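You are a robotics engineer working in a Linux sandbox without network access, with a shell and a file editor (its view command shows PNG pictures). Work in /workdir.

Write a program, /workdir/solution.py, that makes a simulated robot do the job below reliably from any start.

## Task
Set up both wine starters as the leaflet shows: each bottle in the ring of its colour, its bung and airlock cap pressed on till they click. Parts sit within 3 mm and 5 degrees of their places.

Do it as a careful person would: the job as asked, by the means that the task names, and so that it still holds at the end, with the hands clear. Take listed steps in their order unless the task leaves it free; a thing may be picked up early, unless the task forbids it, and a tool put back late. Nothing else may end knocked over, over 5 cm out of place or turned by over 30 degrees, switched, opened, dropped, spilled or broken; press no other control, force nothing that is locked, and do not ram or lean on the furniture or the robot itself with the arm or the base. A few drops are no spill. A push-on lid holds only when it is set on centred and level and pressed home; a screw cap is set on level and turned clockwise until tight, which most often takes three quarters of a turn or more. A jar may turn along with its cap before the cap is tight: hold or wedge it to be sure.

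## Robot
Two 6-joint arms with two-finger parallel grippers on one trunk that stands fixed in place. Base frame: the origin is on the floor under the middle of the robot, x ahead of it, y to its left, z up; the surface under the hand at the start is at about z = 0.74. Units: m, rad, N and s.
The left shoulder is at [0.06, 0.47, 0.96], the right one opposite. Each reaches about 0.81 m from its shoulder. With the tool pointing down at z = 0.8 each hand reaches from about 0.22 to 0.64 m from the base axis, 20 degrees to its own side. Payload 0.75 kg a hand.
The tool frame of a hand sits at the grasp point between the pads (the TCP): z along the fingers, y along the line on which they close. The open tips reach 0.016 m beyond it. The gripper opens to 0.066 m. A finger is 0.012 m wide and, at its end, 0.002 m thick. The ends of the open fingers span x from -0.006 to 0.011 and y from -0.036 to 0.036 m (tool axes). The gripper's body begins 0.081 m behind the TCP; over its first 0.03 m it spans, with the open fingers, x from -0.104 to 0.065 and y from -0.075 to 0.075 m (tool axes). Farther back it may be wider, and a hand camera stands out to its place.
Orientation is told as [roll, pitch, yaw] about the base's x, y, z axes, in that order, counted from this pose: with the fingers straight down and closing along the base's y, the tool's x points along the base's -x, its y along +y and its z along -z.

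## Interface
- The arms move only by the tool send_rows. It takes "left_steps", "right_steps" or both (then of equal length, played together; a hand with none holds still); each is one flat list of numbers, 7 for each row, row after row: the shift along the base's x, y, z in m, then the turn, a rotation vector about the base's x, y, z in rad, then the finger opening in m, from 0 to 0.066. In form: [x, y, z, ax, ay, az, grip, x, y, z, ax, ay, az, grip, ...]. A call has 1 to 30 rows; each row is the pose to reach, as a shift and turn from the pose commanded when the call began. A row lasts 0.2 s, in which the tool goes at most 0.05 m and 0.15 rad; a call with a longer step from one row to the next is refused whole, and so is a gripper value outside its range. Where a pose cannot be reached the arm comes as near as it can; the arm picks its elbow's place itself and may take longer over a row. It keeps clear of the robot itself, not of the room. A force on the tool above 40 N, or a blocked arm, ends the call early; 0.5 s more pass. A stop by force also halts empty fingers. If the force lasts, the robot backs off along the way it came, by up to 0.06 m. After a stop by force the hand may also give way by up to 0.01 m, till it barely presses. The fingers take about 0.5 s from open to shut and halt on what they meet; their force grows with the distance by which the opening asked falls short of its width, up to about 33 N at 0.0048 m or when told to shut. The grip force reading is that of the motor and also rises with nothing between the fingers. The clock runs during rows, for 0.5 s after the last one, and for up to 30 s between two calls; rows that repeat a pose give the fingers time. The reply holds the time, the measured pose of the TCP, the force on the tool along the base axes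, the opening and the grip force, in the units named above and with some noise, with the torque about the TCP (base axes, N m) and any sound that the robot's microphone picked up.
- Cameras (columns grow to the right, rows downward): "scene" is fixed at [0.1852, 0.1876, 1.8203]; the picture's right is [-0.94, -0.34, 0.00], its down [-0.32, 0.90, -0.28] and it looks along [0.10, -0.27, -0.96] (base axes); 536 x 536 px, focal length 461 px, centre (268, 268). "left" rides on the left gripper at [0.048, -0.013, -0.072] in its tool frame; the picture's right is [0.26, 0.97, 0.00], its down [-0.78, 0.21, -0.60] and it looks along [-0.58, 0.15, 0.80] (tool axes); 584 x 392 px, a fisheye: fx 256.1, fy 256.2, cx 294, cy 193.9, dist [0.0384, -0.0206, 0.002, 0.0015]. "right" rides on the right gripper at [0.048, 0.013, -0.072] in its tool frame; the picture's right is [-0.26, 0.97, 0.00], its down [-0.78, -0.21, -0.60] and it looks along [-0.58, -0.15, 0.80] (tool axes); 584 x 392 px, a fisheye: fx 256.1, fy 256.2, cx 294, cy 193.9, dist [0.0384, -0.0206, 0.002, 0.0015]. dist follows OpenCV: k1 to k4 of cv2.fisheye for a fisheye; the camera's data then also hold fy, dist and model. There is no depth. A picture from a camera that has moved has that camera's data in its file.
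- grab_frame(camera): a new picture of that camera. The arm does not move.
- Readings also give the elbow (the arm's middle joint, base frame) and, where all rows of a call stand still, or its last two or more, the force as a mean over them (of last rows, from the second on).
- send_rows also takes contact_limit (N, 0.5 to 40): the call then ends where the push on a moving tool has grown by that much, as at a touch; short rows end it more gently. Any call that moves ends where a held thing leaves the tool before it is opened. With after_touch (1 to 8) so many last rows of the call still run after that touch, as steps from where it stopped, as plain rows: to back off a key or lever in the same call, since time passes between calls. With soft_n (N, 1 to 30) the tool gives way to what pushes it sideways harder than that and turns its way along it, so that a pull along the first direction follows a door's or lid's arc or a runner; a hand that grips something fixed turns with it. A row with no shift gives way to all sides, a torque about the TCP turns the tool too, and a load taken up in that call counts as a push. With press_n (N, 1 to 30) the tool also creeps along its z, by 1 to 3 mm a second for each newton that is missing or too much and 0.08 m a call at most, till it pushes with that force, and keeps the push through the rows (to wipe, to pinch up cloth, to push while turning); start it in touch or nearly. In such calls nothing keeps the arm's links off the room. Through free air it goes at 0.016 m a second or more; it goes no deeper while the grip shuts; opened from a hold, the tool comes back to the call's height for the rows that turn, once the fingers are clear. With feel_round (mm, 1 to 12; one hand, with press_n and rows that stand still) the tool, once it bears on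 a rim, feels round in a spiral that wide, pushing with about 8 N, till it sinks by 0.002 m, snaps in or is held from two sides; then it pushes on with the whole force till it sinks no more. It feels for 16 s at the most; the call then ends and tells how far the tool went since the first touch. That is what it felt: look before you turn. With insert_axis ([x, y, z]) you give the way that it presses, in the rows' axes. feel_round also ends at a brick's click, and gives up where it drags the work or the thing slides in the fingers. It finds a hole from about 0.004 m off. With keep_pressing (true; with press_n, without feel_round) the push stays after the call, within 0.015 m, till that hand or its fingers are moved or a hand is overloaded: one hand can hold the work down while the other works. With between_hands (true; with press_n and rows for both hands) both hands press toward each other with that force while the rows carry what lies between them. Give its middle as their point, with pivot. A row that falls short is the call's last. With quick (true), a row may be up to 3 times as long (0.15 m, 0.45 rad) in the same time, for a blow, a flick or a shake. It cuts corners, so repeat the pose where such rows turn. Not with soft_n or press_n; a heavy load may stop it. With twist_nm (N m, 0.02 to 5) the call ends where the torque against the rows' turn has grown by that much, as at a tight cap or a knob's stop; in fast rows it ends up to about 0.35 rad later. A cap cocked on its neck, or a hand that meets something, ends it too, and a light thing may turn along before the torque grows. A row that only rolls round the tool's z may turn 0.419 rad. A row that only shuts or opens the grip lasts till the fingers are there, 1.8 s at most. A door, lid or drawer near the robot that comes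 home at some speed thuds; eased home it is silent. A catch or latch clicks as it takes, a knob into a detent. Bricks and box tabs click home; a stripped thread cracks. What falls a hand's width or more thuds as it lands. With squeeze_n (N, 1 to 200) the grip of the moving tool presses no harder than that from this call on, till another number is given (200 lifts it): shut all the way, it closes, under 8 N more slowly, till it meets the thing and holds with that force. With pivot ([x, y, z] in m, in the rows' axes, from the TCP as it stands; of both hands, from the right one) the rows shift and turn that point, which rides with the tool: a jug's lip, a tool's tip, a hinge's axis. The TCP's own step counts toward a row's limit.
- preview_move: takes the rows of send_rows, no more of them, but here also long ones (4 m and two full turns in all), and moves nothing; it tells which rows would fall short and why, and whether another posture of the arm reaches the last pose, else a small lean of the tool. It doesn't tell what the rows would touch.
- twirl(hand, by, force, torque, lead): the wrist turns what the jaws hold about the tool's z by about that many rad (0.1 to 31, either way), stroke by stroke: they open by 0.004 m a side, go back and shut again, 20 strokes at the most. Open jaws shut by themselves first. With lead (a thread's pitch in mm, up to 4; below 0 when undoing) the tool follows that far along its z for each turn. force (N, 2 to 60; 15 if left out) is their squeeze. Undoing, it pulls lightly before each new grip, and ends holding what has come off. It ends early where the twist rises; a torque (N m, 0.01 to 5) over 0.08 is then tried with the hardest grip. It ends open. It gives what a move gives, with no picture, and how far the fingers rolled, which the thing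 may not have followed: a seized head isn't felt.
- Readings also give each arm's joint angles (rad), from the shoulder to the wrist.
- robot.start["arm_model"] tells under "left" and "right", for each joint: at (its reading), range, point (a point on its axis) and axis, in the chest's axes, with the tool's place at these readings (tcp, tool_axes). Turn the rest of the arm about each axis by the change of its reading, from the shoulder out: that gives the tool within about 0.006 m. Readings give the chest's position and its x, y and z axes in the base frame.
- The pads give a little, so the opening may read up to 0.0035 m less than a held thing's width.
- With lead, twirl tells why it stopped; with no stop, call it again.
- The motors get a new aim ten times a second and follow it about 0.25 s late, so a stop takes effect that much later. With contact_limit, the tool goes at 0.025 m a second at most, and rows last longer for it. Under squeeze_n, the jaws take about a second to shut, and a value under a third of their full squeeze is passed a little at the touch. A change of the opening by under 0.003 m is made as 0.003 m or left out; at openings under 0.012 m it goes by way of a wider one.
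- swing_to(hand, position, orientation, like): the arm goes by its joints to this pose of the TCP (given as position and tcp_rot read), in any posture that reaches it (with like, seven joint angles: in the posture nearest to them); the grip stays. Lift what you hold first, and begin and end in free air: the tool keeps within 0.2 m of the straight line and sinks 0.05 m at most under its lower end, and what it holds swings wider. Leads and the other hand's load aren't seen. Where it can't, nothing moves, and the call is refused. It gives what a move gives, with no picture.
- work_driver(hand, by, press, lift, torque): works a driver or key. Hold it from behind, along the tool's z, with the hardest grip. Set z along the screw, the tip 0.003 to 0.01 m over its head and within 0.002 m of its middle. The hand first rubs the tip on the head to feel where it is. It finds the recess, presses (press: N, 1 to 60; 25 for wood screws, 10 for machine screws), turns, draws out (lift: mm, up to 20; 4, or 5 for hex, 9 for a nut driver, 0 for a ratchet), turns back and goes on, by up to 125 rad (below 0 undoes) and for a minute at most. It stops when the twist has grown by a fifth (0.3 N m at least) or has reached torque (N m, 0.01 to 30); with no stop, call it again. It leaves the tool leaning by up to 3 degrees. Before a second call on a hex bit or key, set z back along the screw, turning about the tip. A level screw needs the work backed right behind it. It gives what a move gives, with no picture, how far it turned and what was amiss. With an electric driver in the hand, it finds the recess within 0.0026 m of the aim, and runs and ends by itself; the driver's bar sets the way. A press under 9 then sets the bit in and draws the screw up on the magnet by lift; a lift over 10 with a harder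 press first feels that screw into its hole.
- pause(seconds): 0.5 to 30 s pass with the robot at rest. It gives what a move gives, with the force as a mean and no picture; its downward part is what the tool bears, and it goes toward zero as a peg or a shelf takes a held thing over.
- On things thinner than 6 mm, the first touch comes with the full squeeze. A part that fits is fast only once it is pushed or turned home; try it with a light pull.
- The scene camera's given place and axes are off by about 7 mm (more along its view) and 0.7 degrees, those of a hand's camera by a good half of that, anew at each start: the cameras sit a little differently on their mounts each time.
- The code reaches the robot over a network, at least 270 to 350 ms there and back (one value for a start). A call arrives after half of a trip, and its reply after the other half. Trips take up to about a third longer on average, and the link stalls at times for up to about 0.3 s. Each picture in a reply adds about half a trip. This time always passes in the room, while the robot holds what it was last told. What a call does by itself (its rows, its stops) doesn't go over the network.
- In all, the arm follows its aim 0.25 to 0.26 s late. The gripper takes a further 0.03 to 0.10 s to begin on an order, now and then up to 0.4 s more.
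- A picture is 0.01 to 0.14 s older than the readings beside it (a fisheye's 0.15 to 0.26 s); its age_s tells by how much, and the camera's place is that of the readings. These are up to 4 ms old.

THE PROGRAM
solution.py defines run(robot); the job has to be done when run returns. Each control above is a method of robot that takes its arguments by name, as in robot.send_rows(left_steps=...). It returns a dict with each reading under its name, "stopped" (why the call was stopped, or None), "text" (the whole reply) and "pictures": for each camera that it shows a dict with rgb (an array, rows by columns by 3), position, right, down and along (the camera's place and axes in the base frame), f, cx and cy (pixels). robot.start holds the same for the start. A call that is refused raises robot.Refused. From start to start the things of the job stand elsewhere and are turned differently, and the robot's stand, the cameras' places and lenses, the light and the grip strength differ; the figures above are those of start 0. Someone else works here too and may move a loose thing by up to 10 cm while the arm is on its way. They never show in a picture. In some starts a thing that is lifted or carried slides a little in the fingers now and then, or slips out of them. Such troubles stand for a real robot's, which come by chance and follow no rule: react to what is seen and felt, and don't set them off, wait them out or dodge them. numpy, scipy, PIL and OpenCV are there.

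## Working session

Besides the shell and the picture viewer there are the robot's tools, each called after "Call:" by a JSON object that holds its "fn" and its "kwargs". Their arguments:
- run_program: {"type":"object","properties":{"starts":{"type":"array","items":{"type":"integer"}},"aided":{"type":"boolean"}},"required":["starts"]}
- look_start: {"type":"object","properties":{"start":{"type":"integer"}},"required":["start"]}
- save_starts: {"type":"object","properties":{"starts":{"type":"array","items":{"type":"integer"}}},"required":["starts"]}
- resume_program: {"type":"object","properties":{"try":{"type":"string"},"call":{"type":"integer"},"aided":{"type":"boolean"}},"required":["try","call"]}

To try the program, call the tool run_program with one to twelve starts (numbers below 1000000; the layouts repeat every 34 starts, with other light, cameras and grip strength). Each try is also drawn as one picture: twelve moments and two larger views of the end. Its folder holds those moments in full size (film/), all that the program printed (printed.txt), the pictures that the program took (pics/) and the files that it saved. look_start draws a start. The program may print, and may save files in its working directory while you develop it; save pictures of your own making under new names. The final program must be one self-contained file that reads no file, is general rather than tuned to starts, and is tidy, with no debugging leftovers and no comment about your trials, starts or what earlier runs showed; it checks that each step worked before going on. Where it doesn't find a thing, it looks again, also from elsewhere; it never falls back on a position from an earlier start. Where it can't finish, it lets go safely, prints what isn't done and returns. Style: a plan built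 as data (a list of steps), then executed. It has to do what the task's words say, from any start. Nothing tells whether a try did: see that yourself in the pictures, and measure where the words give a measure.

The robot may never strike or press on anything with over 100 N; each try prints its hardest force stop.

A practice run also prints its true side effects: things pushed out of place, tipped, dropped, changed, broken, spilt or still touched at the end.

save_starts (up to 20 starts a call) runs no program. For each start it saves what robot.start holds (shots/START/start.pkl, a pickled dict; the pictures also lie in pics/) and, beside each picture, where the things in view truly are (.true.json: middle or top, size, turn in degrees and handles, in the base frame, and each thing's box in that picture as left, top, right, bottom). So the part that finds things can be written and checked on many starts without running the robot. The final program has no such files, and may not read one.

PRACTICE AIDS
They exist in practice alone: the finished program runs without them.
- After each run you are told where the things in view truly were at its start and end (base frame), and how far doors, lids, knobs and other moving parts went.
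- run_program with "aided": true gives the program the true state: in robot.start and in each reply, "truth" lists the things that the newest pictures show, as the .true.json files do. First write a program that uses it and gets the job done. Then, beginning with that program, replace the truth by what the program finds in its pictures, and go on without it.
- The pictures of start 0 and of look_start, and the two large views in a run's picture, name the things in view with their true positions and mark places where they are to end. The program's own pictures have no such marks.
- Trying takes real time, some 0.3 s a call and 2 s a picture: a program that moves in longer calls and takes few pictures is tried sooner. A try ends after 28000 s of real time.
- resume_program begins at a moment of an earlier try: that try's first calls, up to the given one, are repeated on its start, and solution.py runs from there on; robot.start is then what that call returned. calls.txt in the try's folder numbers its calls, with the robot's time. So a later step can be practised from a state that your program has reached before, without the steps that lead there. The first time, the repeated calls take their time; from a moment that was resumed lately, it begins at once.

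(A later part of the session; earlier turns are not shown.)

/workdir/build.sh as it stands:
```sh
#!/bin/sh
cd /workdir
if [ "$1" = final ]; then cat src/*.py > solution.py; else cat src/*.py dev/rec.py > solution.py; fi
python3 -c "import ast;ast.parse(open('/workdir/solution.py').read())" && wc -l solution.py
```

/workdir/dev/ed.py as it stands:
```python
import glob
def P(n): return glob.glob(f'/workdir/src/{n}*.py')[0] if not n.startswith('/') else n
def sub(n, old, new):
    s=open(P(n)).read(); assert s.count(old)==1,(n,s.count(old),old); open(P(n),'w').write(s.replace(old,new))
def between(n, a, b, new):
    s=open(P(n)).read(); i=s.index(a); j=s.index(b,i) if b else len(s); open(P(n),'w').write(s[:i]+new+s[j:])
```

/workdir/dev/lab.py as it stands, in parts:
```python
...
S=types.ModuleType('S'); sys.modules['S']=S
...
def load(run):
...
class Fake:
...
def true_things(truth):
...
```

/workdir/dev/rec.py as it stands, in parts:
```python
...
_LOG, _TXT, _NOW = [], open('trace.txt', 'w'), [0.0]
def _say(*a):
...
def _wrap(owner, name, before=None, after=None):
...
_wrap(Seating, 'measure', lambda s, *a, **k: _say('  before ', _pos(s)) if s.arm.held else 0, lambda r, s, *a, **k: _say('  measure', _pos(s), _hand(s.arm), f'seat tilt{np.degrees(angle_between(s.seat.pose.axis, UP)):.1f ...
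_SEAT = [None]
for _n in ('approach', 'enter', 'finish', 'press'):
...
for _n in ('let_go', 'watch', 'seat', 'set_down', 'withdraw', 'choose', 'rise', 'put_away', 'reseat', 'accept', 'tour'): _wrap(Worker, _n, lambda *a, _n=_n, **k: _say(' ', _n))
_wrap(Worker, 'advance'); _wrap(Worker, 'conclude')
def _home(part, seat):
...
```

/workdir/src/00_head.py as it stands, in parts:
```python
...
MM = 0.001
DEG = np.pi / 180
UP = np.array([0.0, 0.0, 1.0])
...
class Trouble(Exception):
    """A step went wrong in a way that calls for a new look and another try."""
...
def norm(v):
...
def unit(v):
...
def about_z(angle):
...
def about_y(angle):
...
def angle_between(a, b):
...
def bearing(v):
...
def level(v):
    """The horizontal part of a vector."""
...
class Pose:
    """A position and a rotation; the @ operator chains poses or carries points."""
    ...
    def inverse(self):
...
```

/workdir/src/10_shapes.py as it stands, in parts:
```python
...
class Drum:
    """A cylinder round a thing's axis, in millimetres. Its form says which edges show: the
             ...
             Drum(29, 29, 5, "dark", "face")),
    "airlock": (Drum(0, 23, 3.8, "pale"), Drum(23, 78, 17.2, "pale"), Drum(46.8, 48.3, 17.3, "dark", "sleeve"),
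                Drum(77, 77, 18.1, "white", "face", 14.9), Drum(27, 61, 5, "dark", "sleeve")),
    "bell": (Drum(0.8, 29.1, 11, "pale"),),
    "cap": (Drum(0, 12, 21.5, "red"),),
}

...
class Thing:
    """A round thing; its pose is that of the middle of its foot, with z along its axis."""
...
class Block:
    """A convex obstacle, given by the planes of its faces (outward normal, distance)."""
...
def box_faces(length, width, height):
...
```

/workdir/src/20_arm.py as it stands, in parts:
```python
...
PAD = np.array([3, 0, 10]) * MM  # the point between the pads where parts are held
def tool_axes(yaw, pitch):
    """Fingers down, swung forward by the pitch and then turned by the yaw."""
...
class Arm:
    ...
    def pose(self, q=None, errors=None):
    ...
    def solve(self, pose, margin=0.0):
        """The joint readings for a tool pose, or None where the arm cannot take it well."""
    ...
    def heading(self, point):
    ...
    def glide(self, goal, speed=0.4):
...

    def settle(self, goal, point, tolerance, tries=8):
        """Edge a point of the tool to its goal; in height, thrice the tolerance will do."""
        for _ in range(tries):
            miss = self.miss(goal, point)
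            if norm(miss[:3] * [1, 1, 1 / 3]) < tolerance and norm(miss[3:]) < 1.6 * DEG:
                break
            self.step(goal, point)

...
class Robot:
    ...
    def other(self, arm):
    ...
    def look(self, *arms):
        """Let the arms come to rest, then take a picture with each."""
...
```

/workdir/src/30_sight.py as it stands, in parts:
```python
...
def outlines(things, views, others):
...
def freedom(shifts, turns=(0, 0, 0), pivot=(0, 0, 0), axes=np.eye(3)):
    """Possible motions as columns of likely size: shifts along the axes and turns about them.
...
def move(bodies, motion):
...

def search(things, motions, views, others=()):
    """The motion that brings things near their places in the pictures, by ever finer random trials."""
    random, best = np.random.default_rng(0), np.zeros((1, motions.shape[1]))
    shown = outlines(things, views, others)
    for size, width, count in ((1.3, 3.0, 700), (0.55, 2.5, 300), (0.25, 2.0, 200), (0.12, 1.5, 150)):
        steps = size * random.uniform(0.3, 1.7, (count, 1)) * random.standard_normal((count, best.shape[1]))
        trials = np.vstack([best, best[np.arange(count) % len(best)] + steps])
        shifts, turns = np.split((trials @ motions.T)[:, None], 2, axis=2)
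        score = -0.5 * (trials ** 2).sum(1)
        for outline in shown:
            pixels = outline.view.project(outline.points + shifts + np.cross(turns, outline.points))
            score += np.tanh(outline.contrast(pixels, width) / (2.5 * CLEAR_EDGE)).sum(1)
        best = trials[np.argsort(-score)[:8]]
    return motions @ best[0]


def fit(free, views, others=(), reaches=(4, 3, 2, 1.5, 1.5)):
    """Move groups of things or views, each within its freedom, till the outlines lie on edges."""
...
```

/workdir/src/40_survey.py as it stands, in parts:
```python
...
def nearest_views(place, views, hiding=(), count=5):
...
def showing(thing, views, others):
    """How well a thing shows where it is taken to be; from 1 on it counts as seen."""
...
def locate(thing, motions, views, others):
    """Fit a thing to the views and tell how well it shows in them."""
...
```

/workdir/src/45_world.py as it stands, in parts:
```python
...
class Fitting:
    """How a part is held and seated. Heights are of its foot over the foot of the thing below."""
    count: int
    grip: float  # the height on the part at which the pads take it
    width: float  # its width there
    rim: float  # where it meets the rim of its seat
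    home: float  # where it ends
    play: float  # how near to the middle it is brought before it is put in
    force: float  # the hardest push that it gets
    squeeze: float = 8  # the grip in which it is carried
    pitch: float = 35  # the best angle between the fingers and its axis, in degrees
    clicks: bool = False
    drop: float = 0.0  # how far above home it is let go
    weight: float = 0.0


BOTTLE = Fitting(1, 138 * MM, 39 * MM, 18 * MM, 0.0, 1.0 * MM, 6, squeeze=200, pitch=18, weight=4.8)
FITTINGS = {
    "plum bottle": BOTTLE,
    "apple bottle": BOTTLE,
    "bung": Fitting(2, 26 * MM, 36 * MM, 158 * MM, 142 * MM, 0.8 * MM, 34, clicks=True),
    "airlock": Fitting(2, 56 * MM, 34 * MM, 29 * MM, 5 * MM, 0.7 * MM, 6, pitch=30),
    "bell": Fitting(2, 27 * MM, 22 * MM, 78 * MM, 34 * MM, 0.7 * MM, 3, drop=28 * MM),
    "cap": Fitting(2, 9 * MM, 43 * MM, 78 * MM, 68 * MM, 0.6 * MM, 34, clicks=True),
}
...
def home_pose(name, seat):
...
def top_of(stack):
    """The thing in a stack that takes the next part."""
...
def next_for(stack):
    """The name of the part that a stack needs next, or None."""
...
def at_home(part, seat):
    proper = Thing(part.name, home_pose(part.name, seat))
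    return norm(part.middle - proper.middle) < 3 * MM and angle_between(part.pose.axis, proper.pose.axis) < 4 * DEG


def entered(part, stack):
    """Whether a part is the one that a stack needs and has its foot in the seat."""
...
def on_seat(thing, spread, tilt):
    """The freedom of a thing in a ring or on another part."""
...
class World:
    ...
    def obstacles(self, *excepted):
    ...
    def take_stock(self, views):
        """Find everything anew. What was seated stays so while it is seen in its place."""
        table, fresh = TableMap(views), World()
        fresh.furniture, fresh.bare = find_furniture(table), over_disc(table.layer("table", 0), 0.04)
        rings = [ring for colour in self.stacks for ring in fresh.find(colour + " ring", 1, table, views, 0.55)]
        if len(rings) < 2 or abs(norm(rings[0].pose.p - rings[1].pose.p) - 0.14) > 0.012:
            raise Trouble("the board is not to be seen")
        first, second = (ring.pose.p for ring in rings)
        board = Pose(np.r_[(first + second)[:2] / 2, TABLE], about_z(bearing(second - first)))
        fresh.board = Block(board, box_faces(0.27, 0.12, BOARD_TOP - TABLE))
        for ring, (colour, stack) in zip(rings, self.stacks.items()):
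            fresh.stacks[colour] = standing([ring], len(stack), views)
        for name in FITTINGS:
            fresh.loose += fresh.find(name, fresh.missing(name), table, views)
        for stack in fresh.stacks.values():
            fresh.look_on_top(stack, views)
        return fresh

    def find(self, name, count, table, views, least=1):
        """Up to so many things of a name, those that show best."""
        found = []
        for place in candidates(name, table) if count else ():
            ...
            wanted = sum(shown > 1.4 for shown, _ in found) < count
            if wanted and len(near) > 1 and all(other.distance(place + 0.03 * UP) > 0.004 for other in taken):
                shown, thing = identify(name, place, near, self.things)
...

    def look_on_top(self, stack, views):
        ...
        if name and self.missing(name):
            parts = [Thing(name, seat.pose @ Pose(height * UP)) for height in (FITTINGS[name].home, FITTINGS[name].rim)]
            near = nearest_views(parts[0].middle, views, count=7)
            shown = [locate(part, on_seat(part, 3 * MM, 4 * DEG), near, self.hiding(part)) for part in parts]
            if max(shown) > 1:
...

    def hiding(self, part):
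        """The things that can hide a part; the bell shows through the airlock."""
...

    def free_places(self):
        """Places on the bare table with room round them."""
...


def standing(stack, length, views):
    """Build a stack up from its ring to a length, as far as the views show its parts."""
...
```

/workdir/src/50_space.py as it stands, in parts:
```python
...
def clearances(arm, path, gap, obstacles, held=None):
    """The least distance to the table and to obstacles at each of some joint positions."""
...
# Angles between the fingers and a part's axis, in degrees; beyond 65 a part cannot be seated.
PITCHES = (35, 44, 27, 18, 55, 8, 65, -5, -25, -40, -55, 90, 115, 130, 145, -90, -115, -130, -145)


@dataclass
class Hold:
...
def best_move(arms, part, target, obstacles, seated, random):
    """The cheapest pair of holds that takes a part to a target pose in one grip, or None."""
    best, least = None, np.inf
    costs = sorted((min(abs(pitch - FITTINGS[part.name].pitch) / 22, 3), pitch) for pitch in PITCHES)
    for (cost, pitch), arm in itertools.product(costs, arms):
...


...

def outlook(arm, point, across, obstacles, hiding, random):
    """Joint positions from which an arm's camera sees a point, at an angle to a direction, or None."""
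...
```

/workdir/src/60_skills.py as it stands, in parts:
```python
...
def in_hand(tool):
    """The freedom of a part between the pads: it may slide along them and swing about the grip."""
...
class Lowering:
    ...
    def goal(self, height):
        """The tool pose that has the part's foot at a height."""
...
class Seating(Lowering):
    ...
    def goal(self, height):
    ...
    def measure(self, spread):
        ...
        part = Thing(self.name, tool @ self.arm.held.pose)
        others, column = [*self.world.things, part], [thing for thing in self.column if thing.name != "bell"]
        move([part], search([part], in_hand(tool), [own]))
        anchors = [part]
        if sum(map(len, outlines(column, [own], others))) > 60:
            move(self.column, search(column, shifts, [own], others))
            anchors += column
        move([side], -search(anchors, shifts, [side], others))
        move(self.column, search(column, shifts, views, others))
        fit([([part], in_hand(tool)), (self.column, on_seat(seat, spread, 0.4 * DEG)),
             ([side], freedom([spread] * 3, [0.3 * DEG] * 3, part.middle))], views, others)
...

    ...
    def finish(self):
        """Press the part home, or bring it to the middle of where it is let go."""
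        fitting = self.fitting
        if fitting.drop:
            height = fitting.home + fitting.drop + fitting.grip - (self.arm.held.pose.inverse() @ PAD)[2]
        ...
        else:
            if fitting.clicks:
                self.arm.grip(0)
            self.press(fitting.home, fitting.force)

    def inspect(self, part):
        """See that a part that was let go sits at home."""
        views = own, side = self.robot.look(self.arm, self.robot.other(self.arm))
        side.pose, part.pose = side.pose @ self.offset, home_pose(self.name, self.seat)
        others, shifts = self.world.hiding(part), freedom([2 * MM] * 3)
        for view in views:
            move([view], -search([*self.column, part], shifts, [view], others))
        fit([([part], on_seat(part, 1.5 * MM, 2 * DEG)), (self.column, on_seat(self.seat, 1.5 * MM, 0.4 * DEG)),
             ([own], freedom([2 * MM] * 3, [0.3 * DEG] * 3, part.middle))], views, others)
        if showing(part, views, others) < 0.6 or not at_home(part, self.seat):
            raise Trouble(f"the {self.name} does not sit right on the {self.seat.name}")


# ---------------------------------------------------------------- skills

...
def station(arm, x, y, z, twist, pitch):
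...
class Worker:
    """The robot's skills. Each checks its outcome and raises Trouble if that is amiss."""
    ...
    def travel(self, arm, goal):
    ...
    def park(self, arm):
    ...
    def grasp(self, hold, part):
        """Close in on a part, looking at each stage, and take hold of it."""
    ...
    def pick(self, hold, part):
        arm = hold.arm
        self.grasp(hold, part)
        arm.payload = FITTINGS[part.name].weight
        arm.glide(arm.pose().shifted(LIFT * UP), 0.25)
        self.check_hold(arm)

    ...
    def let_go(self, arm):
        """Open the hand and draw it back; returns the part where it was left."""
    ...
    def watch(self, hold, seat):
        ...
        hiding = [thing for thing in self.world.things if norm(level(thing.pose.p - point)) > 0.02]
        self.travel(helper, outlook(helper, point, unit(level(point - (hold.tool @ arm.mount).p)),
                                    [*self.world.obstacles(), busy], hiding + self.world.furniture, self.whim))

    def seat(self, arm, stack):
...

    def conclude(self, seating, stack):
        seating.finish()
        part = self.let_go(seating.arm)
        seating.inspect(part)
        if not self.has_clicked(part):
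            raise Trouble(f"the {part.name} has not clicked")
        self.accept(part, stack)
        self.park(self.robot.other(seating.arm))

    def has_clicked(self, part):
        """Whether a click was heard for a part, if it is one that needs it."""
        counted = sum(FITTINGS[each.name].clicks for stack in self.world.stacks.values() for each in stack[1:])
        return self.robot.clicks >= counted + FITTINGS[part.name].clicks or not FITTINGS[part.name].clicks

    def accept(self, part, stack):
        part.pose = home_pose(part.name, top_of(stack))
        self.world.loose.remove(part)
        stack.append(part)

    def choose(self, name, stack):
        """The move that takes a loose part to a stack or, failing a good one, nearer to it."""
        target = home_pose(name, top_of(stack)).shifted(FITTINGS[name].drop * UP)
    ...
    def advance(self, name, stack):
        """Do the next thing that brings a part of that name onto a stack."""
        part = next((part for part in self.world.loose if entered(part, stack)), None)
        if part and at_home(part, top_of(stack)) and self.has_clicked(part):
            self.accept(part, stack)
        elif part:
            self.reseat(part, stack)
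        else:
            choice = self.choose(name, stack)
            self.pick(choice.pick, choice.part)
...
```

View /workdir/v/m.png

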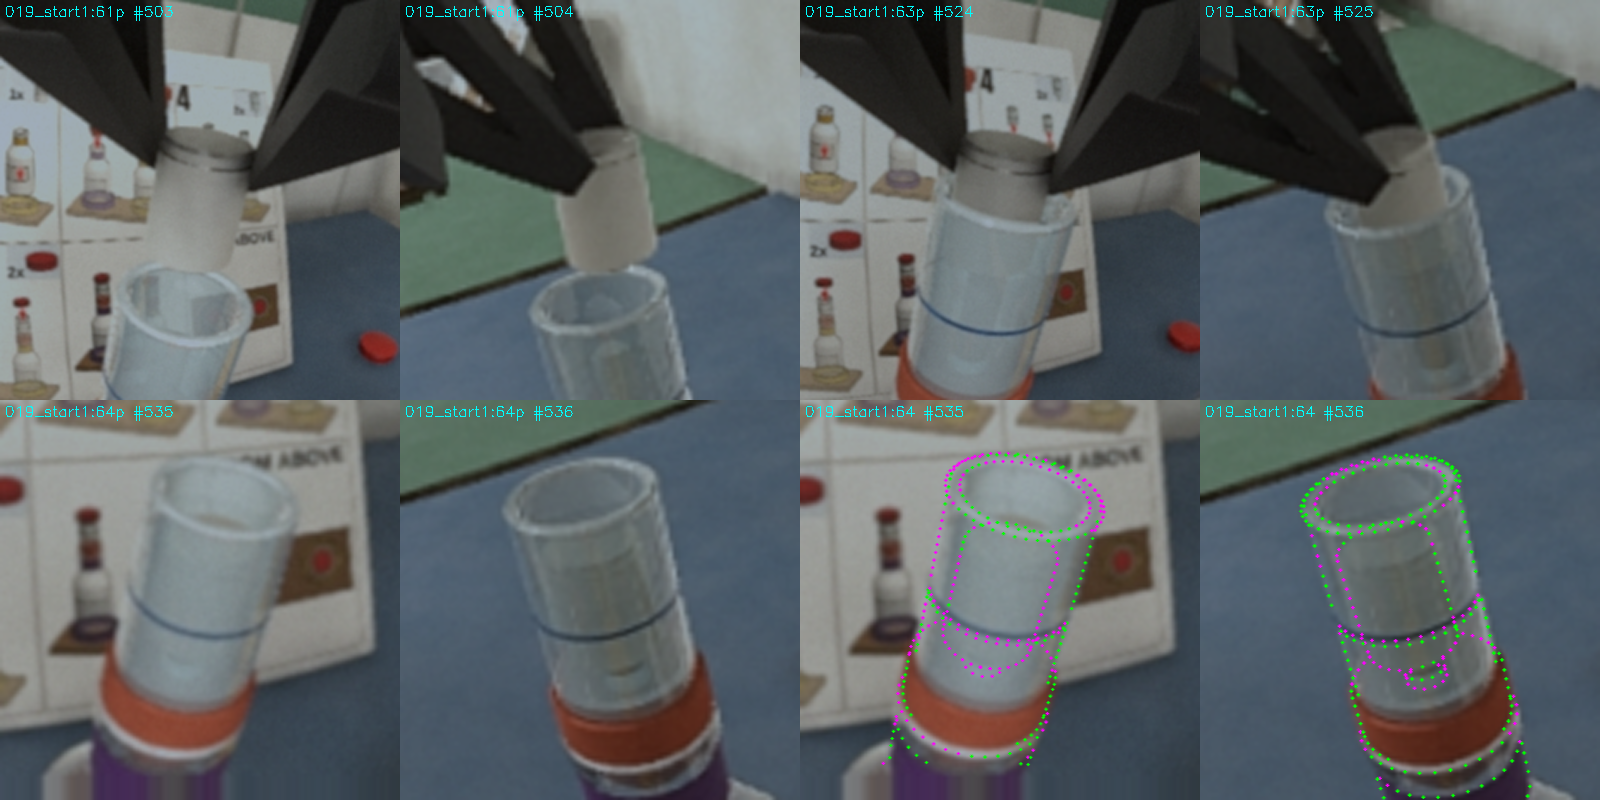

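```bash
cd /workdir; rm -rf src_bak2; cp -r src src_bak2; cd dev; cat > e1.py <<'EOF'
from ed import *
# shapes
sub('10','''Drum(23, 78, 17.2, "pale"), Drum(46.8''','''Drum(23, 78, 17.2, "pale", bore=14.9), Drum(46.8''')
sub('10','''    "bell": (Drum(0.8, 29.1, 11, "pale"),),
''','''    "bell": (Drum(0.8, 29.1, 11, "pale"),),
    "bell's top": (Drum(29.5, 29.5, 11, "white", "face"),),
''')
# search with inertia
sub('30','''def search(things, motions, views, others=()):
    """The motion that brings things near their places in the pictures, by ever finer random trials."""''','''def search(things, motions, views, others=(), inertia=0.0):
    """The motion that brings things near their places in the pictures, by ever finer random trials.
    With inertia they stay unless that share of their outline more is matched elsewhere."""''')
sub('30','''        score = -0.5 * (trials ** 2).sum(1)
''','''        score = inertia * sum(map(len, shown)) * np.exp(-4 * norm(trials) ** 2) - 0.5 * norm(trials) ** 2
''')
# world
sub('45','''    play: float  # how near to the middle it is brought before it is put in
''','''    play: float  # how near to the middle it is brought before it is put in
''')
sub('45','''    weight: float = 0.0


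BOTTLE = Fitting(1, 138 * MM, 39 * MM, 18 * MM, 0.0, 1.0 * MM, 6, squeeze=200, pitch=18, weight=4.8)''','''    weight: float = 0.0
    slack: float = 3.5 * MM  # how far from home it may appear to be


BOTTLE = Fitting(1, 138 * MM, 39 * MM, 18 * MM, 0.0, 1.0 * MM, 6, squeeze=200, pitch=18, weight=4.8, slack=5 * MM)''')
sub('45','''78 * MM, 34 * MM, 0.7 * MM, 3, drop=28 * MM),''','''78 * MM, 35 * MM, 0.6 * MM, 0, drop=27 * MM, slack=4.5 * MM),''')
sub('45','''Fitting(2, 9 * MM, 43 * MM''','''Fitting(2, 10 * MM, 43 * MM''')
sub('45','''    return norm(part.middle - proper.middle) < 3 * MM and angle_between(part.pose.axis, proper.pose.axis) < 4 * DEG''',
'''    near = norm(part.middle - proper.middle) < FITTINGS[part.name].slack
    return near and angle_between(part.pose.axis, proper.pose.axis) < 4 * DEG''')
sub('45','standing([ring], len(stack), views)','standing(ring, len(stack), views)')
sub('45','''            if wanted and len(near) > 1 and all(other.distance(place + 0.03 * UP) > 0.004 for other in taken):''',
'''            free = all(other.distance(place + [3 * MM * UP, 30 * MM * UP]).min() > 6 * MM for other in taken)
            if wanted and free and len(near) > 1:''')
sub('45','near, self.hiding(part)) for part in parts]','near, self.things) for part in parts]')
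between('45','    def hiding(self, part):','    def free_places','')
between('45','def standing(',None,'''def standing(ring, length, views):
    """The stack of a length on a ring, less those parts at its top that the views do not show."""
    stack = [ring]
    while len(stack) < length:
        stack.append(Thing(next_for(stack), home_pose(next_for(stack), top_of(stack))))
    column, top = stack[1:], top_of(stack)
    if column:
        near, motions = nearest_views(top.middle, views, count=7), on_seat(column[0], 2 * MM, 0.4 * DEG)
        move(column, search(column, motions, near, stack))
        fit([(column, motions)], near, stack)
        if showing(top, near, stack) < 0.6:
            return standing(ring, stack.index(top), views)
    return stack


''')
# outlooks
between('50','def outlook(','    best, least = None, np.inf\n    for cost, eye','''def sights_across(direction):
    """Lines of sight (cost, azimuth, angle downward) that cross a direction."""
    crossings = np.abs(np.sin(AZIMUTHS - bearing(direction)))
    return [(3 * (1 - crossing) + dip / 40, azimuth, dip * DEG)
            for azimuth, crossing in zip(AZIMUTHS, crossings) for dip in (24, 36, 50) if crossing > 0.55]


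def outlook(arm, point, sights, obstacles, hiding, random):
    """Joint positions from which an arm's camera sees a point along one of some sights, or None."""
    options = []
    for (cost, azimuth, dip), distance, (aside, tip) in itertools.product(
            sights, (0.16, 0.21, 0.27, 0.35), ((0, 16), (-25, 12), (25, 12), (0, 0))):
        sight = about_z(azimuth) @ about_y(dip)[:, 0]
        if sight @ level(point - arm.shoulder) > -0.1:
            cost += 8 * distance + abs(aside) / 60 + 0.6 * (tip == 0) + random()
            options.append((cost, point - distance * sight, tool_axes(azimuth + aside * DEG, (90 - tip) * DEG - dip)))
''')
sub('50','''-90, -115, -130, -145)
''','''-90, -115, -130, -145)
AZIMUTHS = np.arange(0, 360, 15) * DEG
SIGHTS_DOWN = [((82 - dip) / 8, azimuth, dip * DEG) for azimuth in AZIMUTHS for dip in (82, 74, 66)]
''')
# skills
sub('60','''        others, column = [*self.world.things, part], [thing for thing in self.column if thing.name != "bell"]
        move([part], search([part], in_hand(tool), [own]))
        anchors = [part]
        if sum(map(len, outlines(column, [own], others))) > 60:
            move(self.column, search(column, shifts, [own], others))
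            anchors += column
        move([side], -search(anchors, shifts, [side], others))
        move(self.column, search(column, shifts, views, others))
        fit([([part], in_hand(tool)), (self.column, on_seat(seat, spread, 0.4 * DEG)),''','''        others, column, anchors = [*self.world.things, part], self.column, [part]
        move([part], search([part], in_hand(tool), [own], inertia=0.12))
        if sum(map(len, outlines(column, [own], others))) > 60:
            move(column, search(column, shifts, [own], others))
            anchors += column
        move([side], -search(anchors, shifts, [side], others))
        move(column, search(column, shifts, views, others))
        fit([([part], 0.4 * in_hand(tool)), (column, on_seat(seat, spread, 0.4 * DEG)),''')
between('60','''        fitting = self.fitting
        if fitting.drop:''','''        else:
            if fitting.clicks''','''        fitting, held = self.fitting, self.arm.held
        if fitting.drop:
            height = fitting.home + fitting.drop + fitting.grip - (held.pose.inverse() @ PAD)[2]
            self.arm.glide(self.goal(height + 3 * MM), 0.15)
            self.arm.settle(self.goal(height), held.middle, fitting.play, 12)
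''')
between('60','    def inspect(self, part):','# ---------------------------------------------------------------- skills','''    def inspect(self, part):
        """Find a part that was let go on its seat, and tell whether it shows there."""
        views = own, side = self.robot.look(self.arm, self.robot.other(self.arm))
        side.pose, part.pose = side.pose @ self.offset, home_pose(self.name, self.seat)
        others, shifts = self.world.things, freedom([2 * MM] * 3)
        for view in views:
            move([view], -search([*self.column, part], shifts, [view], others))
        fit([([part], on_seat(part, 1.5 * MM, 2 * DEG)), (self.column, on_seat(self.seat, 1.5 * MM, 0.4 * DEG)),
             ([own], freedom([2 * MM] * 3, [0.3 * DEG] * 3, part.middle))], views, others)
        return showing(part, views, others) > 0.6


''')
sub('60','''        self.travel(helper, outlook(helper, point, unit(level(point - (hold.tool @ arm.mount).p)),
                                    [*self.world.obstacles(), busy], hiding + self.world.furniture, self.whim))
''','''        self.travel(helper, outlook(helper, point, sights_across(point - (hold.tool @ arm.mount).p),
                                    [*self.world.obstacles(), busy], hiding + self.world.furniture, self.whim))

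    def peek(self, bell, airlock):
        """Look down into an airlock, find the bell in it and tell whether it shows there."""
        bell.pose, mouth = home_pose("bell", airlock), airlock.pose @ (airlock.height * UP)
        for arm in sorted(self.arms, key=lambda arm: norm(arm.pose().p - mouth)):
            q = outlook(arm, mouth, SIGHTS_DOWN, self.world.obstacles(), (), self.whim)
            if q is not None:
                break
        self.park(self.robot.other(arm))
        self.travel(arm, q)
        views, shifts, top = self.robot.look(arm), freedom([3 * MM] * 3), Thing("bell's top", bell.pose)
        copy = replace(airlock)
        if locate(copy, shifts, views, ()) < 0.8:
            raise Trouble("the airlock does not show from above")
        move(views, np.r_[airlock.pose.p - copy.pose.p, 0, 0, 0])
        shown = locate(top, freedom([2 * MM, 2 * MM, 0]), views, [airlock])
        bell.pose = top.pose
        return shown > 1
''')
between('60','    def conclude(self, seating, stack):','    def choose(','''    def conclude(self, seating, stack):
        seating.finish()
        part, seat = self.let_go(seating.arm), seating.seat
        shown = self.peek(part, seat) if part.name == "bell" else seating.inspect(part)
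        if not (shown and at_home(part, seat)):
            raise Trouble(f"the {part.name} does not sit right on the {seat.name}")
        if not self.is_fast(part):
            raise Trouble(f"the {part.name} has not clicked")
        self.accept(part, stack)
        self.park(self.robot.other(seating.arm))

    def is_fast(self, part):
        """Whether a click was heard since a part was picked up, if it is one that needs it."""
        return self.robot.clicks > 0 or not FITTINGS[part.name].clicks

    def accept(self, part, stack):
        part.pose, self.robot.clicks = home_pose(part.name, top_of(stack)), 0
        self.world.loose.remove(part)
        stack.append(part)

''')
sub('60','''        self.grasp(hold, part)
        arm.payload = FITTINGS[part.name].weight
''','''        self.grasp(hold, part)
        arm.payload, self.robot.clicks = FITTINGS[part.name].weight, 0
''')
sub('60','''        part = next((part for part in self.world.loose if entered(part, stack)), None)
        if part and at_home(part, top_of(stack)) and self.has_clicked(part):''','''        part = next((part for part in self.world.loose if entered(part, stack)), None)
        if name == "bell" and self.variety and not part:
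            bell = Thing(name, None)
            if self.peek(bell, top_of(stack)):
                part = bell
                self.world.loose.append(bell)
        if part and at_home(part, top_of(stack)) and self.is_fast(part):''')
sub('20','''    def settle(self, goal, point, tolerance, tries=8):''','''    def settle(self, goal, point, tolerance, tries=8):''')
EOF
python3 e1.py; grep -n "bore" ../src/*.py
```

```text
../src/10_shapes.py:12:    bore: float = 0.0
../src/10_shapes.py:22:    "purple ring": (Drum(0, 18, 43.4, "purple", bore=36),),
../src/10_shapes.py:23:    "yellow ring": (Drum(0, 18, 43.4, "yellow", bore=36),),
../src/10_shapes.py:28:    "airlock": (Drum(0, 23, 3.8, "pale"), Drum(23, 78, 17.2, "pale", bore=14.9), Drum(46.8, 48.3, 17.3, "dark", "sleeve"),
../src/10_shapes.py:87:                hit |= (first < last) & (radii[0] < drum.radius) & (radii[1:].max(0) > drum.bore)
../src/10_shapes.py:108:    for (height, end), (radius, side) in itertools.product(ends, [(drum.radius, 1), (drum.bore, -1)]):
```

```bash
cd /workdir/dev; cat > e2.py <<'EOF'
from ed import *
sub('10','''Drum(23, 78, 17.2, "pale", bore=14.9), Drum(46.8, 48.3, 17.3, "dark", "sleeve"),
                Drum(77, 77, 18.1, "white", "face", 14.9), Drum(27, 61, 5, "dark", "sleeve")),''','''Drum(23, 78, 17.2, "pale", bore=14.9),
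                Drum(46.8, 48.3, 17.3, "dark", "sleeve"), Drum(27, 61, 5, "dark", "sleeve"),
                Drum(77, 77, 18.1, "white", "face", 14.9)),''')
sub('45','''            parts = [Thing(name, seat.pose @ Pose(height * UP)) for height in (FITTINGS[name].home, FITTINGS[name].rim)]
''','''            fitting = FITTINGS[name]
            parts = [Thing(name, seat.pose @ Pose(height * UP)) for height in (fitting.home + fitting.drop, fitting.rim)]
''')
R='/workdir/dev/rec.py'
sub(R,'''_SEAT = [None]''','''_TN = {'bung': 'bored bung', 'airlock': 'airlock', 'bell': 'airlock bell', 'cap': 'airlock cap', 'plum bottle': 'plum starter bottle', 'apple bottle': 'apple starter bottle'}
def _true(thing):
    for e in _LOG[:-4:-1]:
        c = [np.array(t['centre']) for t in e.get('reply', {}).get('truth') or [] if t['name'] == _TN.get(thing.name) and norm(np.array(t['centre']) - thing.middle) < .03]
        if c: return min(c, key=lambda c: norm(c - thing.middle))
def _true_rel(part, seat):
    a, b = _true(part), _true(seat)
    return '' if a is None or b is None else f'TRUE {(a - b) * 1e3} err {((part.middle - seat.middle) - (a - b)) * 1e3}'
_wrap(Seating, 'measure', after=lambda r, s, *a, **k: _say('    ', s.name, _true_rel(Thing(s.name, s.arm.pose() @ s.arm.held.pose), s.seat)))
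_wrap(Worker, 'peek', after=lambda r, w, bell, airlock: _say('  peek', r, (bell.middle - airlock.middle) * 1e3, _true_rel(bell, airlock)))
_SEAT = [None]''')
sub(R,'''_wrap(Worker, 'advance'); _wrap(Worker, 'conclude')''','''def _pre(w, name, stack):
    if name == 'bell' and PEEK_EMPTY: w.peek(Thing('bell', None), top_of(stack))
PEEK_EMPTY = True
_wrap(Worker, 'advance', _pre); _wrap(Worker, 'conclude')
TRIES = 3''')
EOF
python3 e2.py; cd ..; ./build.sh; cd dev; cat p1.py; cat lay.py | head -40
```

```text
1924 solution.py
from lab import *
import json
def layout(i):
    T={}
    for c in('scene','left','right'):
        for t in json.load(open(f'/workdir/shots/{i}/pics/000_{c}.true.json'))['things']: T.setdefault((t['name'],tuple(t['centre'])),t)
    truth=list(T.values()); TT=true_things(truth); W=S.World()
    for u in TT:
        if 'ring' in u.name: W.stacks[u.name.split()[0]]=[u]
        else:
            if u.tilt>45: a=np.radians([t for t in truth if t['tilt']>45][0]['yaw']); R=S.about_z(a)@S.about_y(np.pi/2); u.pose=S.Pose(u.middle-R[:,2]*u.height/2,R)
            W.loose.append(u)
    for t in truth:
        P=S.Pose(np.r_[t['centre'][:2],.74],S.about_z(np.radians(t['yaw'])))
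        if 'board' in t['name']: W.blocks.append(S.Block(P,S.box_faces(.27,.12,.014)))
    for t in truth:
        P=S.Pose(np.r_[t['centre'][:2],.74],S.about_z(np.radians(t['yaw'])))
        if 'block' in t['name']: W.blocks.append(S.Block(P,S.box_faces(.12,.056,.028)))
        if 'leaflet' in t['name']:
            sl=S.unit([.265,0,.0965]); W.blocks.append(S.Block(P@S.Pose(np.array([0,-.0965,0]),S.about_z(np.pi/2)),np.array([[-sl[0],0,sl[2],0],[*sl,.193*sl[0]],[0,1,0,.21],[0,-1,0,.21],[0,0,1,.265]])))
    st=pickle.load(open(f'/workdir/shots/{i}/start.pkl','rb')); robot=S.Robot(Fake([dict(reply=st)]))
    return robot,W
if __name__=='__main__':
  for i in range(int(sys.argv[1]),int(sys.argv[2])):
    robot,W=layout(i); out=[]; t0=time.time()
    for name in('bottle','bung','airlock','bell','cap'):
        cols=['purple','yellow']; best=None
        for col in cols:
            n={'purple':'plum bottle','yellow':'apple bottle'}[col] if name=='bottle' else name
            st=W.stacks[col]; seat=[t for t in st if t.name!='bell'][-1]; target=S.home_pose(n,seat).shifted(S.FITTINGS[n].drop*S.UP); ms=[]
            parts=sorted([p for p in W.loose if p.name==n],key=lambda p:p.pose.p[1]*np.sign(W.stacks['yellow'][0].pose.p[1]-W.stacks['purple'][0].pose.p[1]))
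            if not parts: out.append(n[:4]+':missing'); st.append(S.Thing(n,S.home_pose(n,seat))); continue
            p=parts[0]
            ob=[t for t in W.things if t is not p]+W.blocks
            m=S.best_move(robot.arms,p,target,(ob,[o for o in ob if o not in st[-2:]]),True,lambda:0)
            W.loose.remove(p); st.append(S.Thing(n,S.home_pose(n,seat)))
            if m:
                a=m.pick.arm; o=robot.other(a); q=[a.solve(x) for x in(m.place.tool,m.place.tool.shifted(S.LIFT*S.UP),S.backed(m.place.tool))]
                pt=seat.pose@[0,0,seat.height+(.03 if name=='bottle' else .005)]; eye=(m.place.tool@a.mount).p
                ql=S.outlook(o,pt,S.unit(S.level(pt-eye)),W.things+W.blocks+[S.Limb(a,*q)],[t for t in W.things if t not in st]+W.blocks[2:])
                out.append(f"{n[:4]}:{a.side[0]}{np.degrees(S.angle_between(-m.place.tool.axis,S.UP)):.0f}c{m.cost:.1f}e{min(a.solve(t.shifted(h*S.UP))[2] for t in(m.pick.tool,m.place.tool) for h in(0,S.LIFT)):.2f}"+('/--' if ql is None else ''))
            else: out.append(n[:4]+':RELAY')
    print(i,' '.join(out),round(time.time()-t0),flush=True)
import json,sys
for i in map(int,sys.argv[1:]):
    T={}
    for c in('scene','left','right'):
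        for t in json.load(open(f'shots/{i}/pics/000_{c}.true.json'))['things']: T.setdefault((t['name'],tuple(t['centre'])),t)
    print(i,'; '.join(f"{t['name'].replace(' starter bottle','').replace('airlock ','').replace('bored ','')} {t['centre'][0]:.2f},{t['centre'][1]:.2f}"+(f" y{t['yaw']:.0f}" if 'bo' in t['name'] and 'bottle b' in t['name'] or 'block' in t['name'] else '')+(f" T{t['tilt']}" if t['tilt'] else '') for t in sorted(T.values(),key=lambda t:t['name'])))
```

Call:
{"fn": "run_program", "kwargs": {"starts": [1,2], "aided": true}}

```text
start 1: the program ran to its end; ended at 843 s after 475 calls; force stops 0; side effects: none; picture: runs/020_start1/film.png
truly, at the start (base frame, m): bottle board middle [0.515, -0.031, 0.756], turned -110.0 degrees; plum starter bottle middle [0.42, 0.267, 0.819], turned -11.0 degrees; airlock middle [0.402, -0.28, 0.779], turned 32.0 degrees; airlock bell middle [0.286, -0.017, 0.755], turned 49.0 degrees; apple starter bottle middle [0.498, 0.403, 0.819], turned 25.0 degrees; airlock middle [0.238, -0.406, 0.779], turned 42.0 degrees; airlock bell middle [0.267, -0.077, 0.755], turned 79.0 degrees; bored bung middle [0.435, 0.169, 0.754], turned -88.0 degrees; airlock cap middle [0.253, -0.144, 0.746], turned 91.0 degrees; bored bung middle [0.328, 0.206, 0.754], turned 88.0 degrees; airlock cap middle [0.633, -0.305, 0.746], turned 149.0 degrees; drilled block middle [0.485, -0.275, 0.754], turned -90.0 degrees
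truly, at the end (base frame, m): bottle board middle [0.514, -0.031, 0.756], turned -110.0 degrees; plum starter bottle middle [0.541, 0.033, 0.833], turned -50.0 degrees; airlock middle [0.541, 0.032, 0.94], turned -77.0 degrees; airlock bell middle [0.286, -0.017, 0.755], turned 49.0 degrees; apple starter bottle middle [0.494, -0.099, 0.833], turned 86.0 degrees; airlock middle [0.494, -0.099, 0.94], turned -58.0 degrees; airlock bell middle [0.267, -0.077, 0.755], turned 79.0 degrees; bored bung middle [0.494, -0.099, 0.911], turned -27.0 degrees; airlock cap middle [0.253, -0.144, 0.746], turned 91.0 degrees; bored bung middle [0.541, 0.032, 0.911], turned -144.0 degrees; airlock cap middle [0.633, -0.305, 0.746], turned 149.0 degrees
Trouble with the bell at the purple ring: the left arm does not reach
Trouble with the bell at the purple ring: the right arm does not reach
Trouble with the bell at the purple ring: the right arm does not reach
Not done: bell at the purple ring; bell at the yellow ring; cap at the purple ring; cap at the yellow ring

start 2: the program ran to its end; ended at 937 s after 533 calls; force stops 0; side effects: none; picture: runs/020_start2/film.png
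truly, at the start (base frame, m): bottle board middle [0.45, -0.039, 0.756], turned -90.0 degrees; plum starter bottle middle [0.576, -0.048, 0.819], turned -46.0 degrees; airlock middle [0.384, -0.244, 0.779], turned -25.0 degrees; airlock bell middle [0.295, -0.277, 0.755], turned -5.0 degrees; apple starter bottle middle [0.414, 0.367, 0.819], turned -13.0 degrees; airlock middle [0.236, -0.252, 0.779], turned 113.0 degrees; airlock bell middle [0.277, -0.144, 0.755], turned 39.0 degrees; bored bung middle [0.603, 0.137, 0.754], turned -8.0 degrees; airlock cap middle [0.396, -0.359, 0.746], turned 20.0 degrees; bored bung middle [0.29, 0.129, 0.754], turned 67.0 degrees; airlock cap middle [0.41, -0.446, 0.746], turned 136.0 degrees; drilled block middle [0.485, -0.325, 0.754], turned -90.0 degrees
truly, at the end (base frame, m): bottle board middle [0.449, -0.039, 0.756], turned -90.0 degrees; plum starter bottle middle [0.452, 0.031, 0.833], turned -38.0 degrees; airlock middle [0.453, 0.031, 0.941], turned -132.0 degrees; airlock bell middle [0.295, -0.277, 0.755], turned -5.0 degrees; apple starter bottle middle [0.452, -0.108, 0.833], turned 47.0 degrees; airlock middle [0.452, -0.108, 0.94], turned 23.0 degrees; airlock bell middle [0.277, -0.144, 0.755], turned 39.0 degrees; bored bung middle [0.452, 0.031, 0.911], turned 2.0 degrees; airlock cap middle [0.396, -0.359, 0.746], turned 20.0 degrees; bored bung middle [0.452, -0.108, 0.911], turned 27.0 degrees; airlock cap middle [0.41, -0.446, 0.746], turned 136.0 degrees; drilled block middle [0.485, -0.325, 0.754], turned -90.0 degrees
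Trouble with the airlock at the purple ring: the right arm was stopped in row 9 (right hand): the held thing left the tool; the commanded pose is now the measured one
Trouble with the bell at the purple ring: the left arm does not reach
Trouble with the bell at the purple ring: the right arm does not reach
Trouble with the bell at the purple ring: the right arm does not reach
Not done: bell at the purple ring; bell at the yellow ring; cap at the purple ring; cap at the yellow ring
```

```bash
cd /workdir; grep -v 'before\|step miss' runs/020_start2/trace.txt | grep -m1 -A42 'PICK airlock' | cut -c1-420; grep -h TRUE runs/020_start*/trace.txt | cut -c1-120
```

```text
[257 446s] PICK airlock right cost 0.3 pitch 35 [ 382.5 -242.4  739.4]
[261 454s]     fit 36 airlock:1.5
[261 454s]   found [ 380.4 -239.8  737.3] tilt1.0
[264 458s]     fit 37 airlock:1.3
[264 458s]   found [ 381.8 -241.4  738.4] tilt1.8
[267 462s]     fit 38 airlock:1.3
[267 462s]   found [ 382.9 -242.1  740.6] tilt1.8
[271 469s]     fit 39 airlock:1.3
[271 469s]   hold pad-on-part h54.3 r1.8 tilt2.0 gap34.5
[272 472s]    !! {'stopped': 'stopped in row 9 (right hand): the held thing left the tool; the commanded pose is now the measured one', 'stopped in row 9 (right hand)': 'the held thing left the tool; the commanded pose is now the measured one'}
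[273 473s] TROUBLE in advance : the right arm was stopped in row 9 (right hand): the held thing left the tool; the commanded pose is now the measured one
[273 473s] survey
[273 473s]   withdraw
[273 473s]   put_away
[273 473s]   let_go
[277 486s]   tour
[327 576s] stock purple ring[450,33,753] plum bottle[449,33,754] bung[449,33,896] yellow ring[451,-106,755] apple bottle[450,-105,753] bung[450,-105,895] airlock[235,-251,739] airlock[381,-245,740] bell[276,-142,739] bell[294,-275,740] cap[410,-444,740] cap[395,-356,741]
[327 576s]   choose
[327 576s]   move cost 0.9 seats
[327 576s] PICK airlock right cost 0.4 pitch 35 [ 380.8 -245.   739.7]
[332 593s]     fit 40 airlock:1.6
[332 593s]   found [ 376.8 -242.4  736.9] tilt0.8
[335 597s]     fit 41 airlock:1.4
[335 597s]   found [ 379.7 -244.3  739.2] tilt1.9
[338 602s]     fit 42 airlock:1.4
[338 602s]   found [ 380.4 -244.5  740.6] tilt1.5
[342 608s]     fit 43 airlock:1.3
[342 608s]   hold pad-on-part h55.6 r1.1 tilt1.6 gap34.5
[345 612s]     fit 44 airlock:1.2
[345 612s]   hold pad-on-part h55.6 r0.9 tilt1.2 gap34.5
[345 612s]   seat
[349 628s]   watch
[350 634s]   approach
[353 635s]     fit 45 airlock:1.2/1.1 plum bottle:0.0/2.2 bung:1.6/1.6
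[353 635s]   measure [-1.2  0.2 50.6] ang0.4 pad-on-part h55.1 r1.7 tilt0.4 gap34.5 seat tilt0.5 offset [ 0.1 -1.6  6.1]
[353 635s]      airlock TRUE [-2.  1. 75.] err [ 0.7 -0.3  0.1]
[357 639s]     fit 46 airlock:1.3/1.4 plum bottle:0.0/2.2 bung:1.5/1.6
[357 639s]   measure [ 0.4  1.1 44.7] ang0.7 pad-on-part h55.1 r1.7 tilt0.1 gap34.5 seat tilt0.8 offset [ 0.5 -1.9  6.9]
[357 639s]      airlock TRUE [ 0.  1. 69.] err [0.5 0.6 0.2]
[357 639s]   enter
[358 642s]       step [ 0.9  0.8 36.6] ang0.1 load 0 fz 5 gap 34.5
[359 643s]       step [-0.7 -0.5 32.8] ang0.5 load 0 fz 2 gap 34.5
[362 644s]     fit 47 airlock:1.3/1.4 plum bottle:0.8/2.2 bung:1.4/1.8
[183 331s]      bung TRUE [ -4.  -3. 129.] err [ 0.1 -0.3  0.3]
[187 336s]      bung TRUE [  0.   0. 105.] err [-0.3  0.7  0.8]
[191 340s]      bung TRUE [ 0. -1. 97.] err [-0.2  0.8  1.3]
[236 418s]      bung TRUE [ -5.  -4. 129.] err [-0.8 -0.1  1.2]
[240 423s]      bung TRUE [  0.   0. 106.] err [-0.4 -0.1  1.7]
[244 427s]      bung TRUE [-1.  0. 95.] err [-0.   0.4  1.2]
[293 523s]      airlock TRUE [ 0.  2. 72.] err [-0.9 -0.6  3.3]
[297 528s]      airlock TRUE [ 0.  1. 65.] err [2.4 0.3 1.4]
[303 534s]      airlock TRUE [-1. -1. 54.] err [2.  1.2 0.9]
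[345 614s]      airlock TRUE [ 0.  1. 72.] err [0.8 1.3 1.3]
[349 618s]      airlock TRUE [-1.  0. 68.] err [1.4 1.1 1. ]
[356 626s]      airlock TRUE [ 0.  0. 57.] err [0.6 0.4 1. ]
[175 314s]      bung TRUE [  0.   7. 127.] err [-0.3 -1.  -0.3]
[179 318s]      bung TRUE [  0.   1. 109.] err [-0.4 -1.6  0.8]
[183 322s]      bung TRUE [ 0.  1. 99.] err [-0.9 -1.   0.5]
[229 405s]      bung TRUE [ -6.   0. 127.] err [-0.5 -1.   0.5]
[233 410s]      bung TRUE [  0.   1. 107.] err [-0.7 -0.9  1.6]
[237 414s]      bung TRUE [  0.   0. 100.] err [-0.5 -0.4  0.6]
[353 635s]      airlock TRUE [-2.  1. 75.] err [ 0.7 -0.3  0.1]
[357 639s]      airlock TRUE [ 0.  1. 69.] err [0.5 0.6 0.2]
[362 644s]      airlock TRUE [ 0.  0. 57.] err [0.2 0.2 0.6]
[416 736s]      airlock TRUE [-1.  1. 73.] err [0.8 0.8 0.2]
[420 741s]      airlock TRUE [-1.  1. 68.] err [1.2 1.  0.4]
[424 745s]      airlock TRUE [ 0.  0. 58.] err [0.7 1.1 0.1]
```

```bash
cd /workdir/dev; cat > p1.py <<'EOF'
from lab import *
import json
def layout(i):
    T={}
    for c in('scene','left','right'):
        for t in json.load(open(f'/workdir/shots/{i}/pics/000_{c}.true.json'))['things']: T.setdefault((t['name'],tuple(t['centre'])),t)
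    truth=list(T.values()); TT=true_things(truth)
    st=pickle.load(open(f'/workdir/shots/{i}/start.pkl','rb')); w=S.Worker(Fake([dict(reply=st)])); W=w.world
    for u in TT:
        if 'ring' in u.name: W.stacks[u.name.split()[0]]=[u]
        else:
            if u.tilt>45: a=np.radians([t for t in truth if t['tilt']>45][0]['yaw']); R=S.about_z(a)@S.about_y(np.pi/2); u.pose=S.Pose(u.middle-R[:,2]*u.height/2,R)
            W.loose.append(u)
    for t in truth:
        P=S.Pose(np.r_[t['centre'][:2],.74],S.about_z(np.radians(t['yaw'])))
        if 'board' in t['name']: W.board=S.Block(P,S.box_faces(.27,.12,.014))
        if 'block' in t['name']: W.furniture.append(S.Block(P,S.box_faces(.12,.056,.028)))
        if 'leaflet' in t['name']:
            sl=S.unit([.265,0,.0965]); W.furniture.append(S.Block(P@S.Pose(np.array([0,-.0965,0]),S.about_z(np.pi/2)),np.array([[-sl[0],0,sl[2],0],[*sl,.193*sl[0]],[0,1,0,.21],[0,-1,0,.21],[0,0,1,.265]])))
    W.bare=((np.abs(S.MAP_Y)<.5)[None]&(S.MAP_X>.2)[:,None])*1.
    for a in w.arms: a.q=S.station(a,*S.PARK)
    return w,W
def full(W):
    for st in W.stacks.values():
        for k in range(3):
            n=S.next_for(st); st.append(S.Thing(n,S.home_pose(n,S.top_of(st))))
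    W.loose=[t for t in W.loose if t.name in('bell','cap')]
EOF
cat > p2.py <<'EOF'
from p1 import *
for i in range(34):
    w,W=layout(i); full(W); out=[]
    for st in W.stacks.values():
        al=st[-1]; mouth=al.pose@(al.height*S.UP); o=f'{mouth[0]:.2f},{mouth[1]:.2f}'
        for a in w.arms:
            best=None
            for dip in (86,82,78,74,70,66,62,58,54,50):
                for d in (.12,.14,.16,.2):
                  for tip in (25,16,8,0,-10):
                   for az in a.heading(mouth)+np.radians([0,-20,20,-40,40]):
                    sight=S.about_z(az)@S.about_y(np.radians(dip))[:,0]; axes=S.tool_axes(az,np.radians(90-tip-dip))
                    q=a.solve(S.Pose(mouth-d*sight-axes@a.mount.p,axes))
                    if q is not None and not best and S.clearances(a,[q],S.OPEN,W.obstacles())[0]>S.ROOM: best=(dip,d,tip)
                if best: break
            o+=f' {a.side[0]}{best}'
        out.append(o)
    print(i,' | '.join(out),len(W.furniture))
EOF
python3 p2.py
```

```text
0 0.34,-0.09 l(62, 0.12, -10) r(86, 0.12, 16) | 0.46,-0.02 l(62, 0.12, -10) r(66, 0.12, -10) 1
1 0.54,0.03 l(58, 0.12, -10) r(50, 0.14, -10) | 0.49,-0.10 lNone r(74, 0.12, -10) 1
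2 0.45,0.03 l(70, 0.12, -10) r(58, 0.12, -10) | 0.45,-0.11 l(50, 0.16, -10) r(82, 0.12, -10) 1
3 0.56,-0.07 lNone r(58, 0.12, -10) | 0.56,0.07 l(58, 0.12, -10) rNone 1
4 0.49,0.08 l(74, 0.12, -10) r(50, 0.16, -10) | 0.49,-0.06 l(54, 0.16, -10) r(66, 0.12, -10) 1
5 0.46,0.10 l(82, 0.12, -10) r(50, 0.14, -10) | 0.46,-0.04 l(58, 0.12, -10) r(70, 0.12, -10) 1
6 0.58,-0.07 lNone r(58, 0.14, -10) | 0.46,-0.02 l(62, 0.12, -10) r(66, 0.12, -10) 1
7 0.56,0.04 l(58, 0.2, -10) r(50, 0.2, -10) | 0.51,-0.09 lNone r(70, 0.12, -10) 1
8 0.35,0.09 l(86, 0.12, 16) r(62, 0.12, -10) | 0.34,-0.05 l(70, 0.12, -10) r(86, 0.12, 8) 1
9 0.56,-0.02 l(50, 0.2, -10) r(54, 0.12, -10) | 0.42,-0.03 l(62, 0.12, -10) r(74, 0.12, -10) 1
10 0.39,0.08 l(86, 0.12, 0) r(58, 0.12, -10) | 0.41,-0.05 l(62, 0.12, -10) r(82, 0.12, -10) 2
11 0.52,-0.06 l(50, 0.14, -10) r(62, 0.12, -10) | 0.38,-0.06 l(62, 0.12, -10) r(86, 0.12, -10) 2
12 0.47,0.01 l(66, 0.12, -10) r(62, 0.12, -10) | 0.60,0.04 l(50, 0.14, -10) rNone 1
13 0.43,0.03 l(70, 0.12, -10) r(62, 0.12, -10) | 0.45,-0.11 l(50, 0.16, -10) r(86, 0.12, -10) 1
14 0.40,-0.01 l(70, 0.12, -10) r(74, 0.12, -10) | 0.37,0.12 l(86, 0.12, 16) r(54, 0.12, -10) 1
15 0.59,-0.08 lNone r(58, 0.12, -10) | 0.49,0.02 l(62, 0.12, -10) r(58, 0.12, -10) 1
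16 0.42,-0.08 l(58, 0.16, -10) r(86, 0.12, -10) | 0.56,-0.07 lNone r(58, 0.12, -10) 1
17 0.42,-0.06 l(58, 0.12, -10) r(82, 0.12, -10) | 0.56,-0.06 lNone r(58, 0.12, -10) 1
18 0.44,0.09 l(82, 0.12, -10) r(54, 0.16, -10) | 0.41,-0.04 l(62, 0.12, -10) r(78, 0.12, -10) 2
19 0.43,0.06 l(78, 0.12, -10) r(58, 0.12, -10) | 0.43,-0.08 l(54, 0.12, -10) r(82, 0.12, -10) 1
20 0.40,0.13 l(86, 0.12, 16) r(54, 0.2, -10) | 0.43,-0.01 l(66, 0.12, -10) r(70, 0.12, -10) 2
21 0.48,-0.04 l(58, 0.2, -10) r(66, 0.12, -10) | 0.61,-0.07 lNone r(54, 0.2, -10) 1
22 0.44,-0.06 l(58, 0.14, -10) r(78, 0.12, -10) | 0.33,0.02 l(86, 0.12, -10) r(74, 0.12, -10) 2
23 0.48,0.09 l(74, 0.12, -10) r(50, 0.16, -10) | 0.62,0.11 l(54, 0.12, -10) rNone 1
24 0.45,0.09 l(78, 0.12, -10) r(54, 0.16, -10) | 0.45,-0.05 l(58, 0.12, -10) r(74, 0.12, -10) 2
25 0.49,0.20 l(86, 0.12, 0) rNone | 0.35,0.17 l(86, 0.12, 16) r(50, 0.16, -10) 2
26 0.43,0.01 l(70, 0.12, -10) r(66, 0.12, -10) | 0.43,-0.13 l(50, 0.16, -10) r(86, 0.12, 0) 1
27 0.53,-0.01 l(54, 0.12, -10) r(58, 0.16, -10) | 0.39,-0.04 l(66, 0.12, -10) r(82, 0.12, -10) 1
28 0.38,-0.06 l(62, 0.12, -10) r(86, 0.12, -10) | 0.34,0.08 l(86, 0.12, 8) r(66, 0.12, -10) 1
29 0.36,-0.00 l(74, 0.12, -10) r(78, 0.12, -10) | 0.36,-0.14 l(54, 0.2, -10) r(86, 0.12, 8) 2
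30 0.24,-0.07 l(74, 0.12, -10) r(86, 0.12, 8) | 0.38,-0.07 l(62, 0.12, -10) r(86, 0.12, 0) 2
31 0.39,0.04 l(82, 0.12, -10) r(66, 0.12, -10) | 0.39,-0.10 l(58, 0.14, -10) r(86, 0.12, 8) 2
32 0.43,-0.03 l(62, 0.12, -10) r(74, 0.12, -10) | 0.43,-0.17 lNone r(86, 0.12, 8) 2
33 0.45,0.03 l(70, 0.12, -10) r(62, 0.12, -10) | 0.46,-0.11 l(50, 0.16, -10) r(82, 0.12, -10) 2
```

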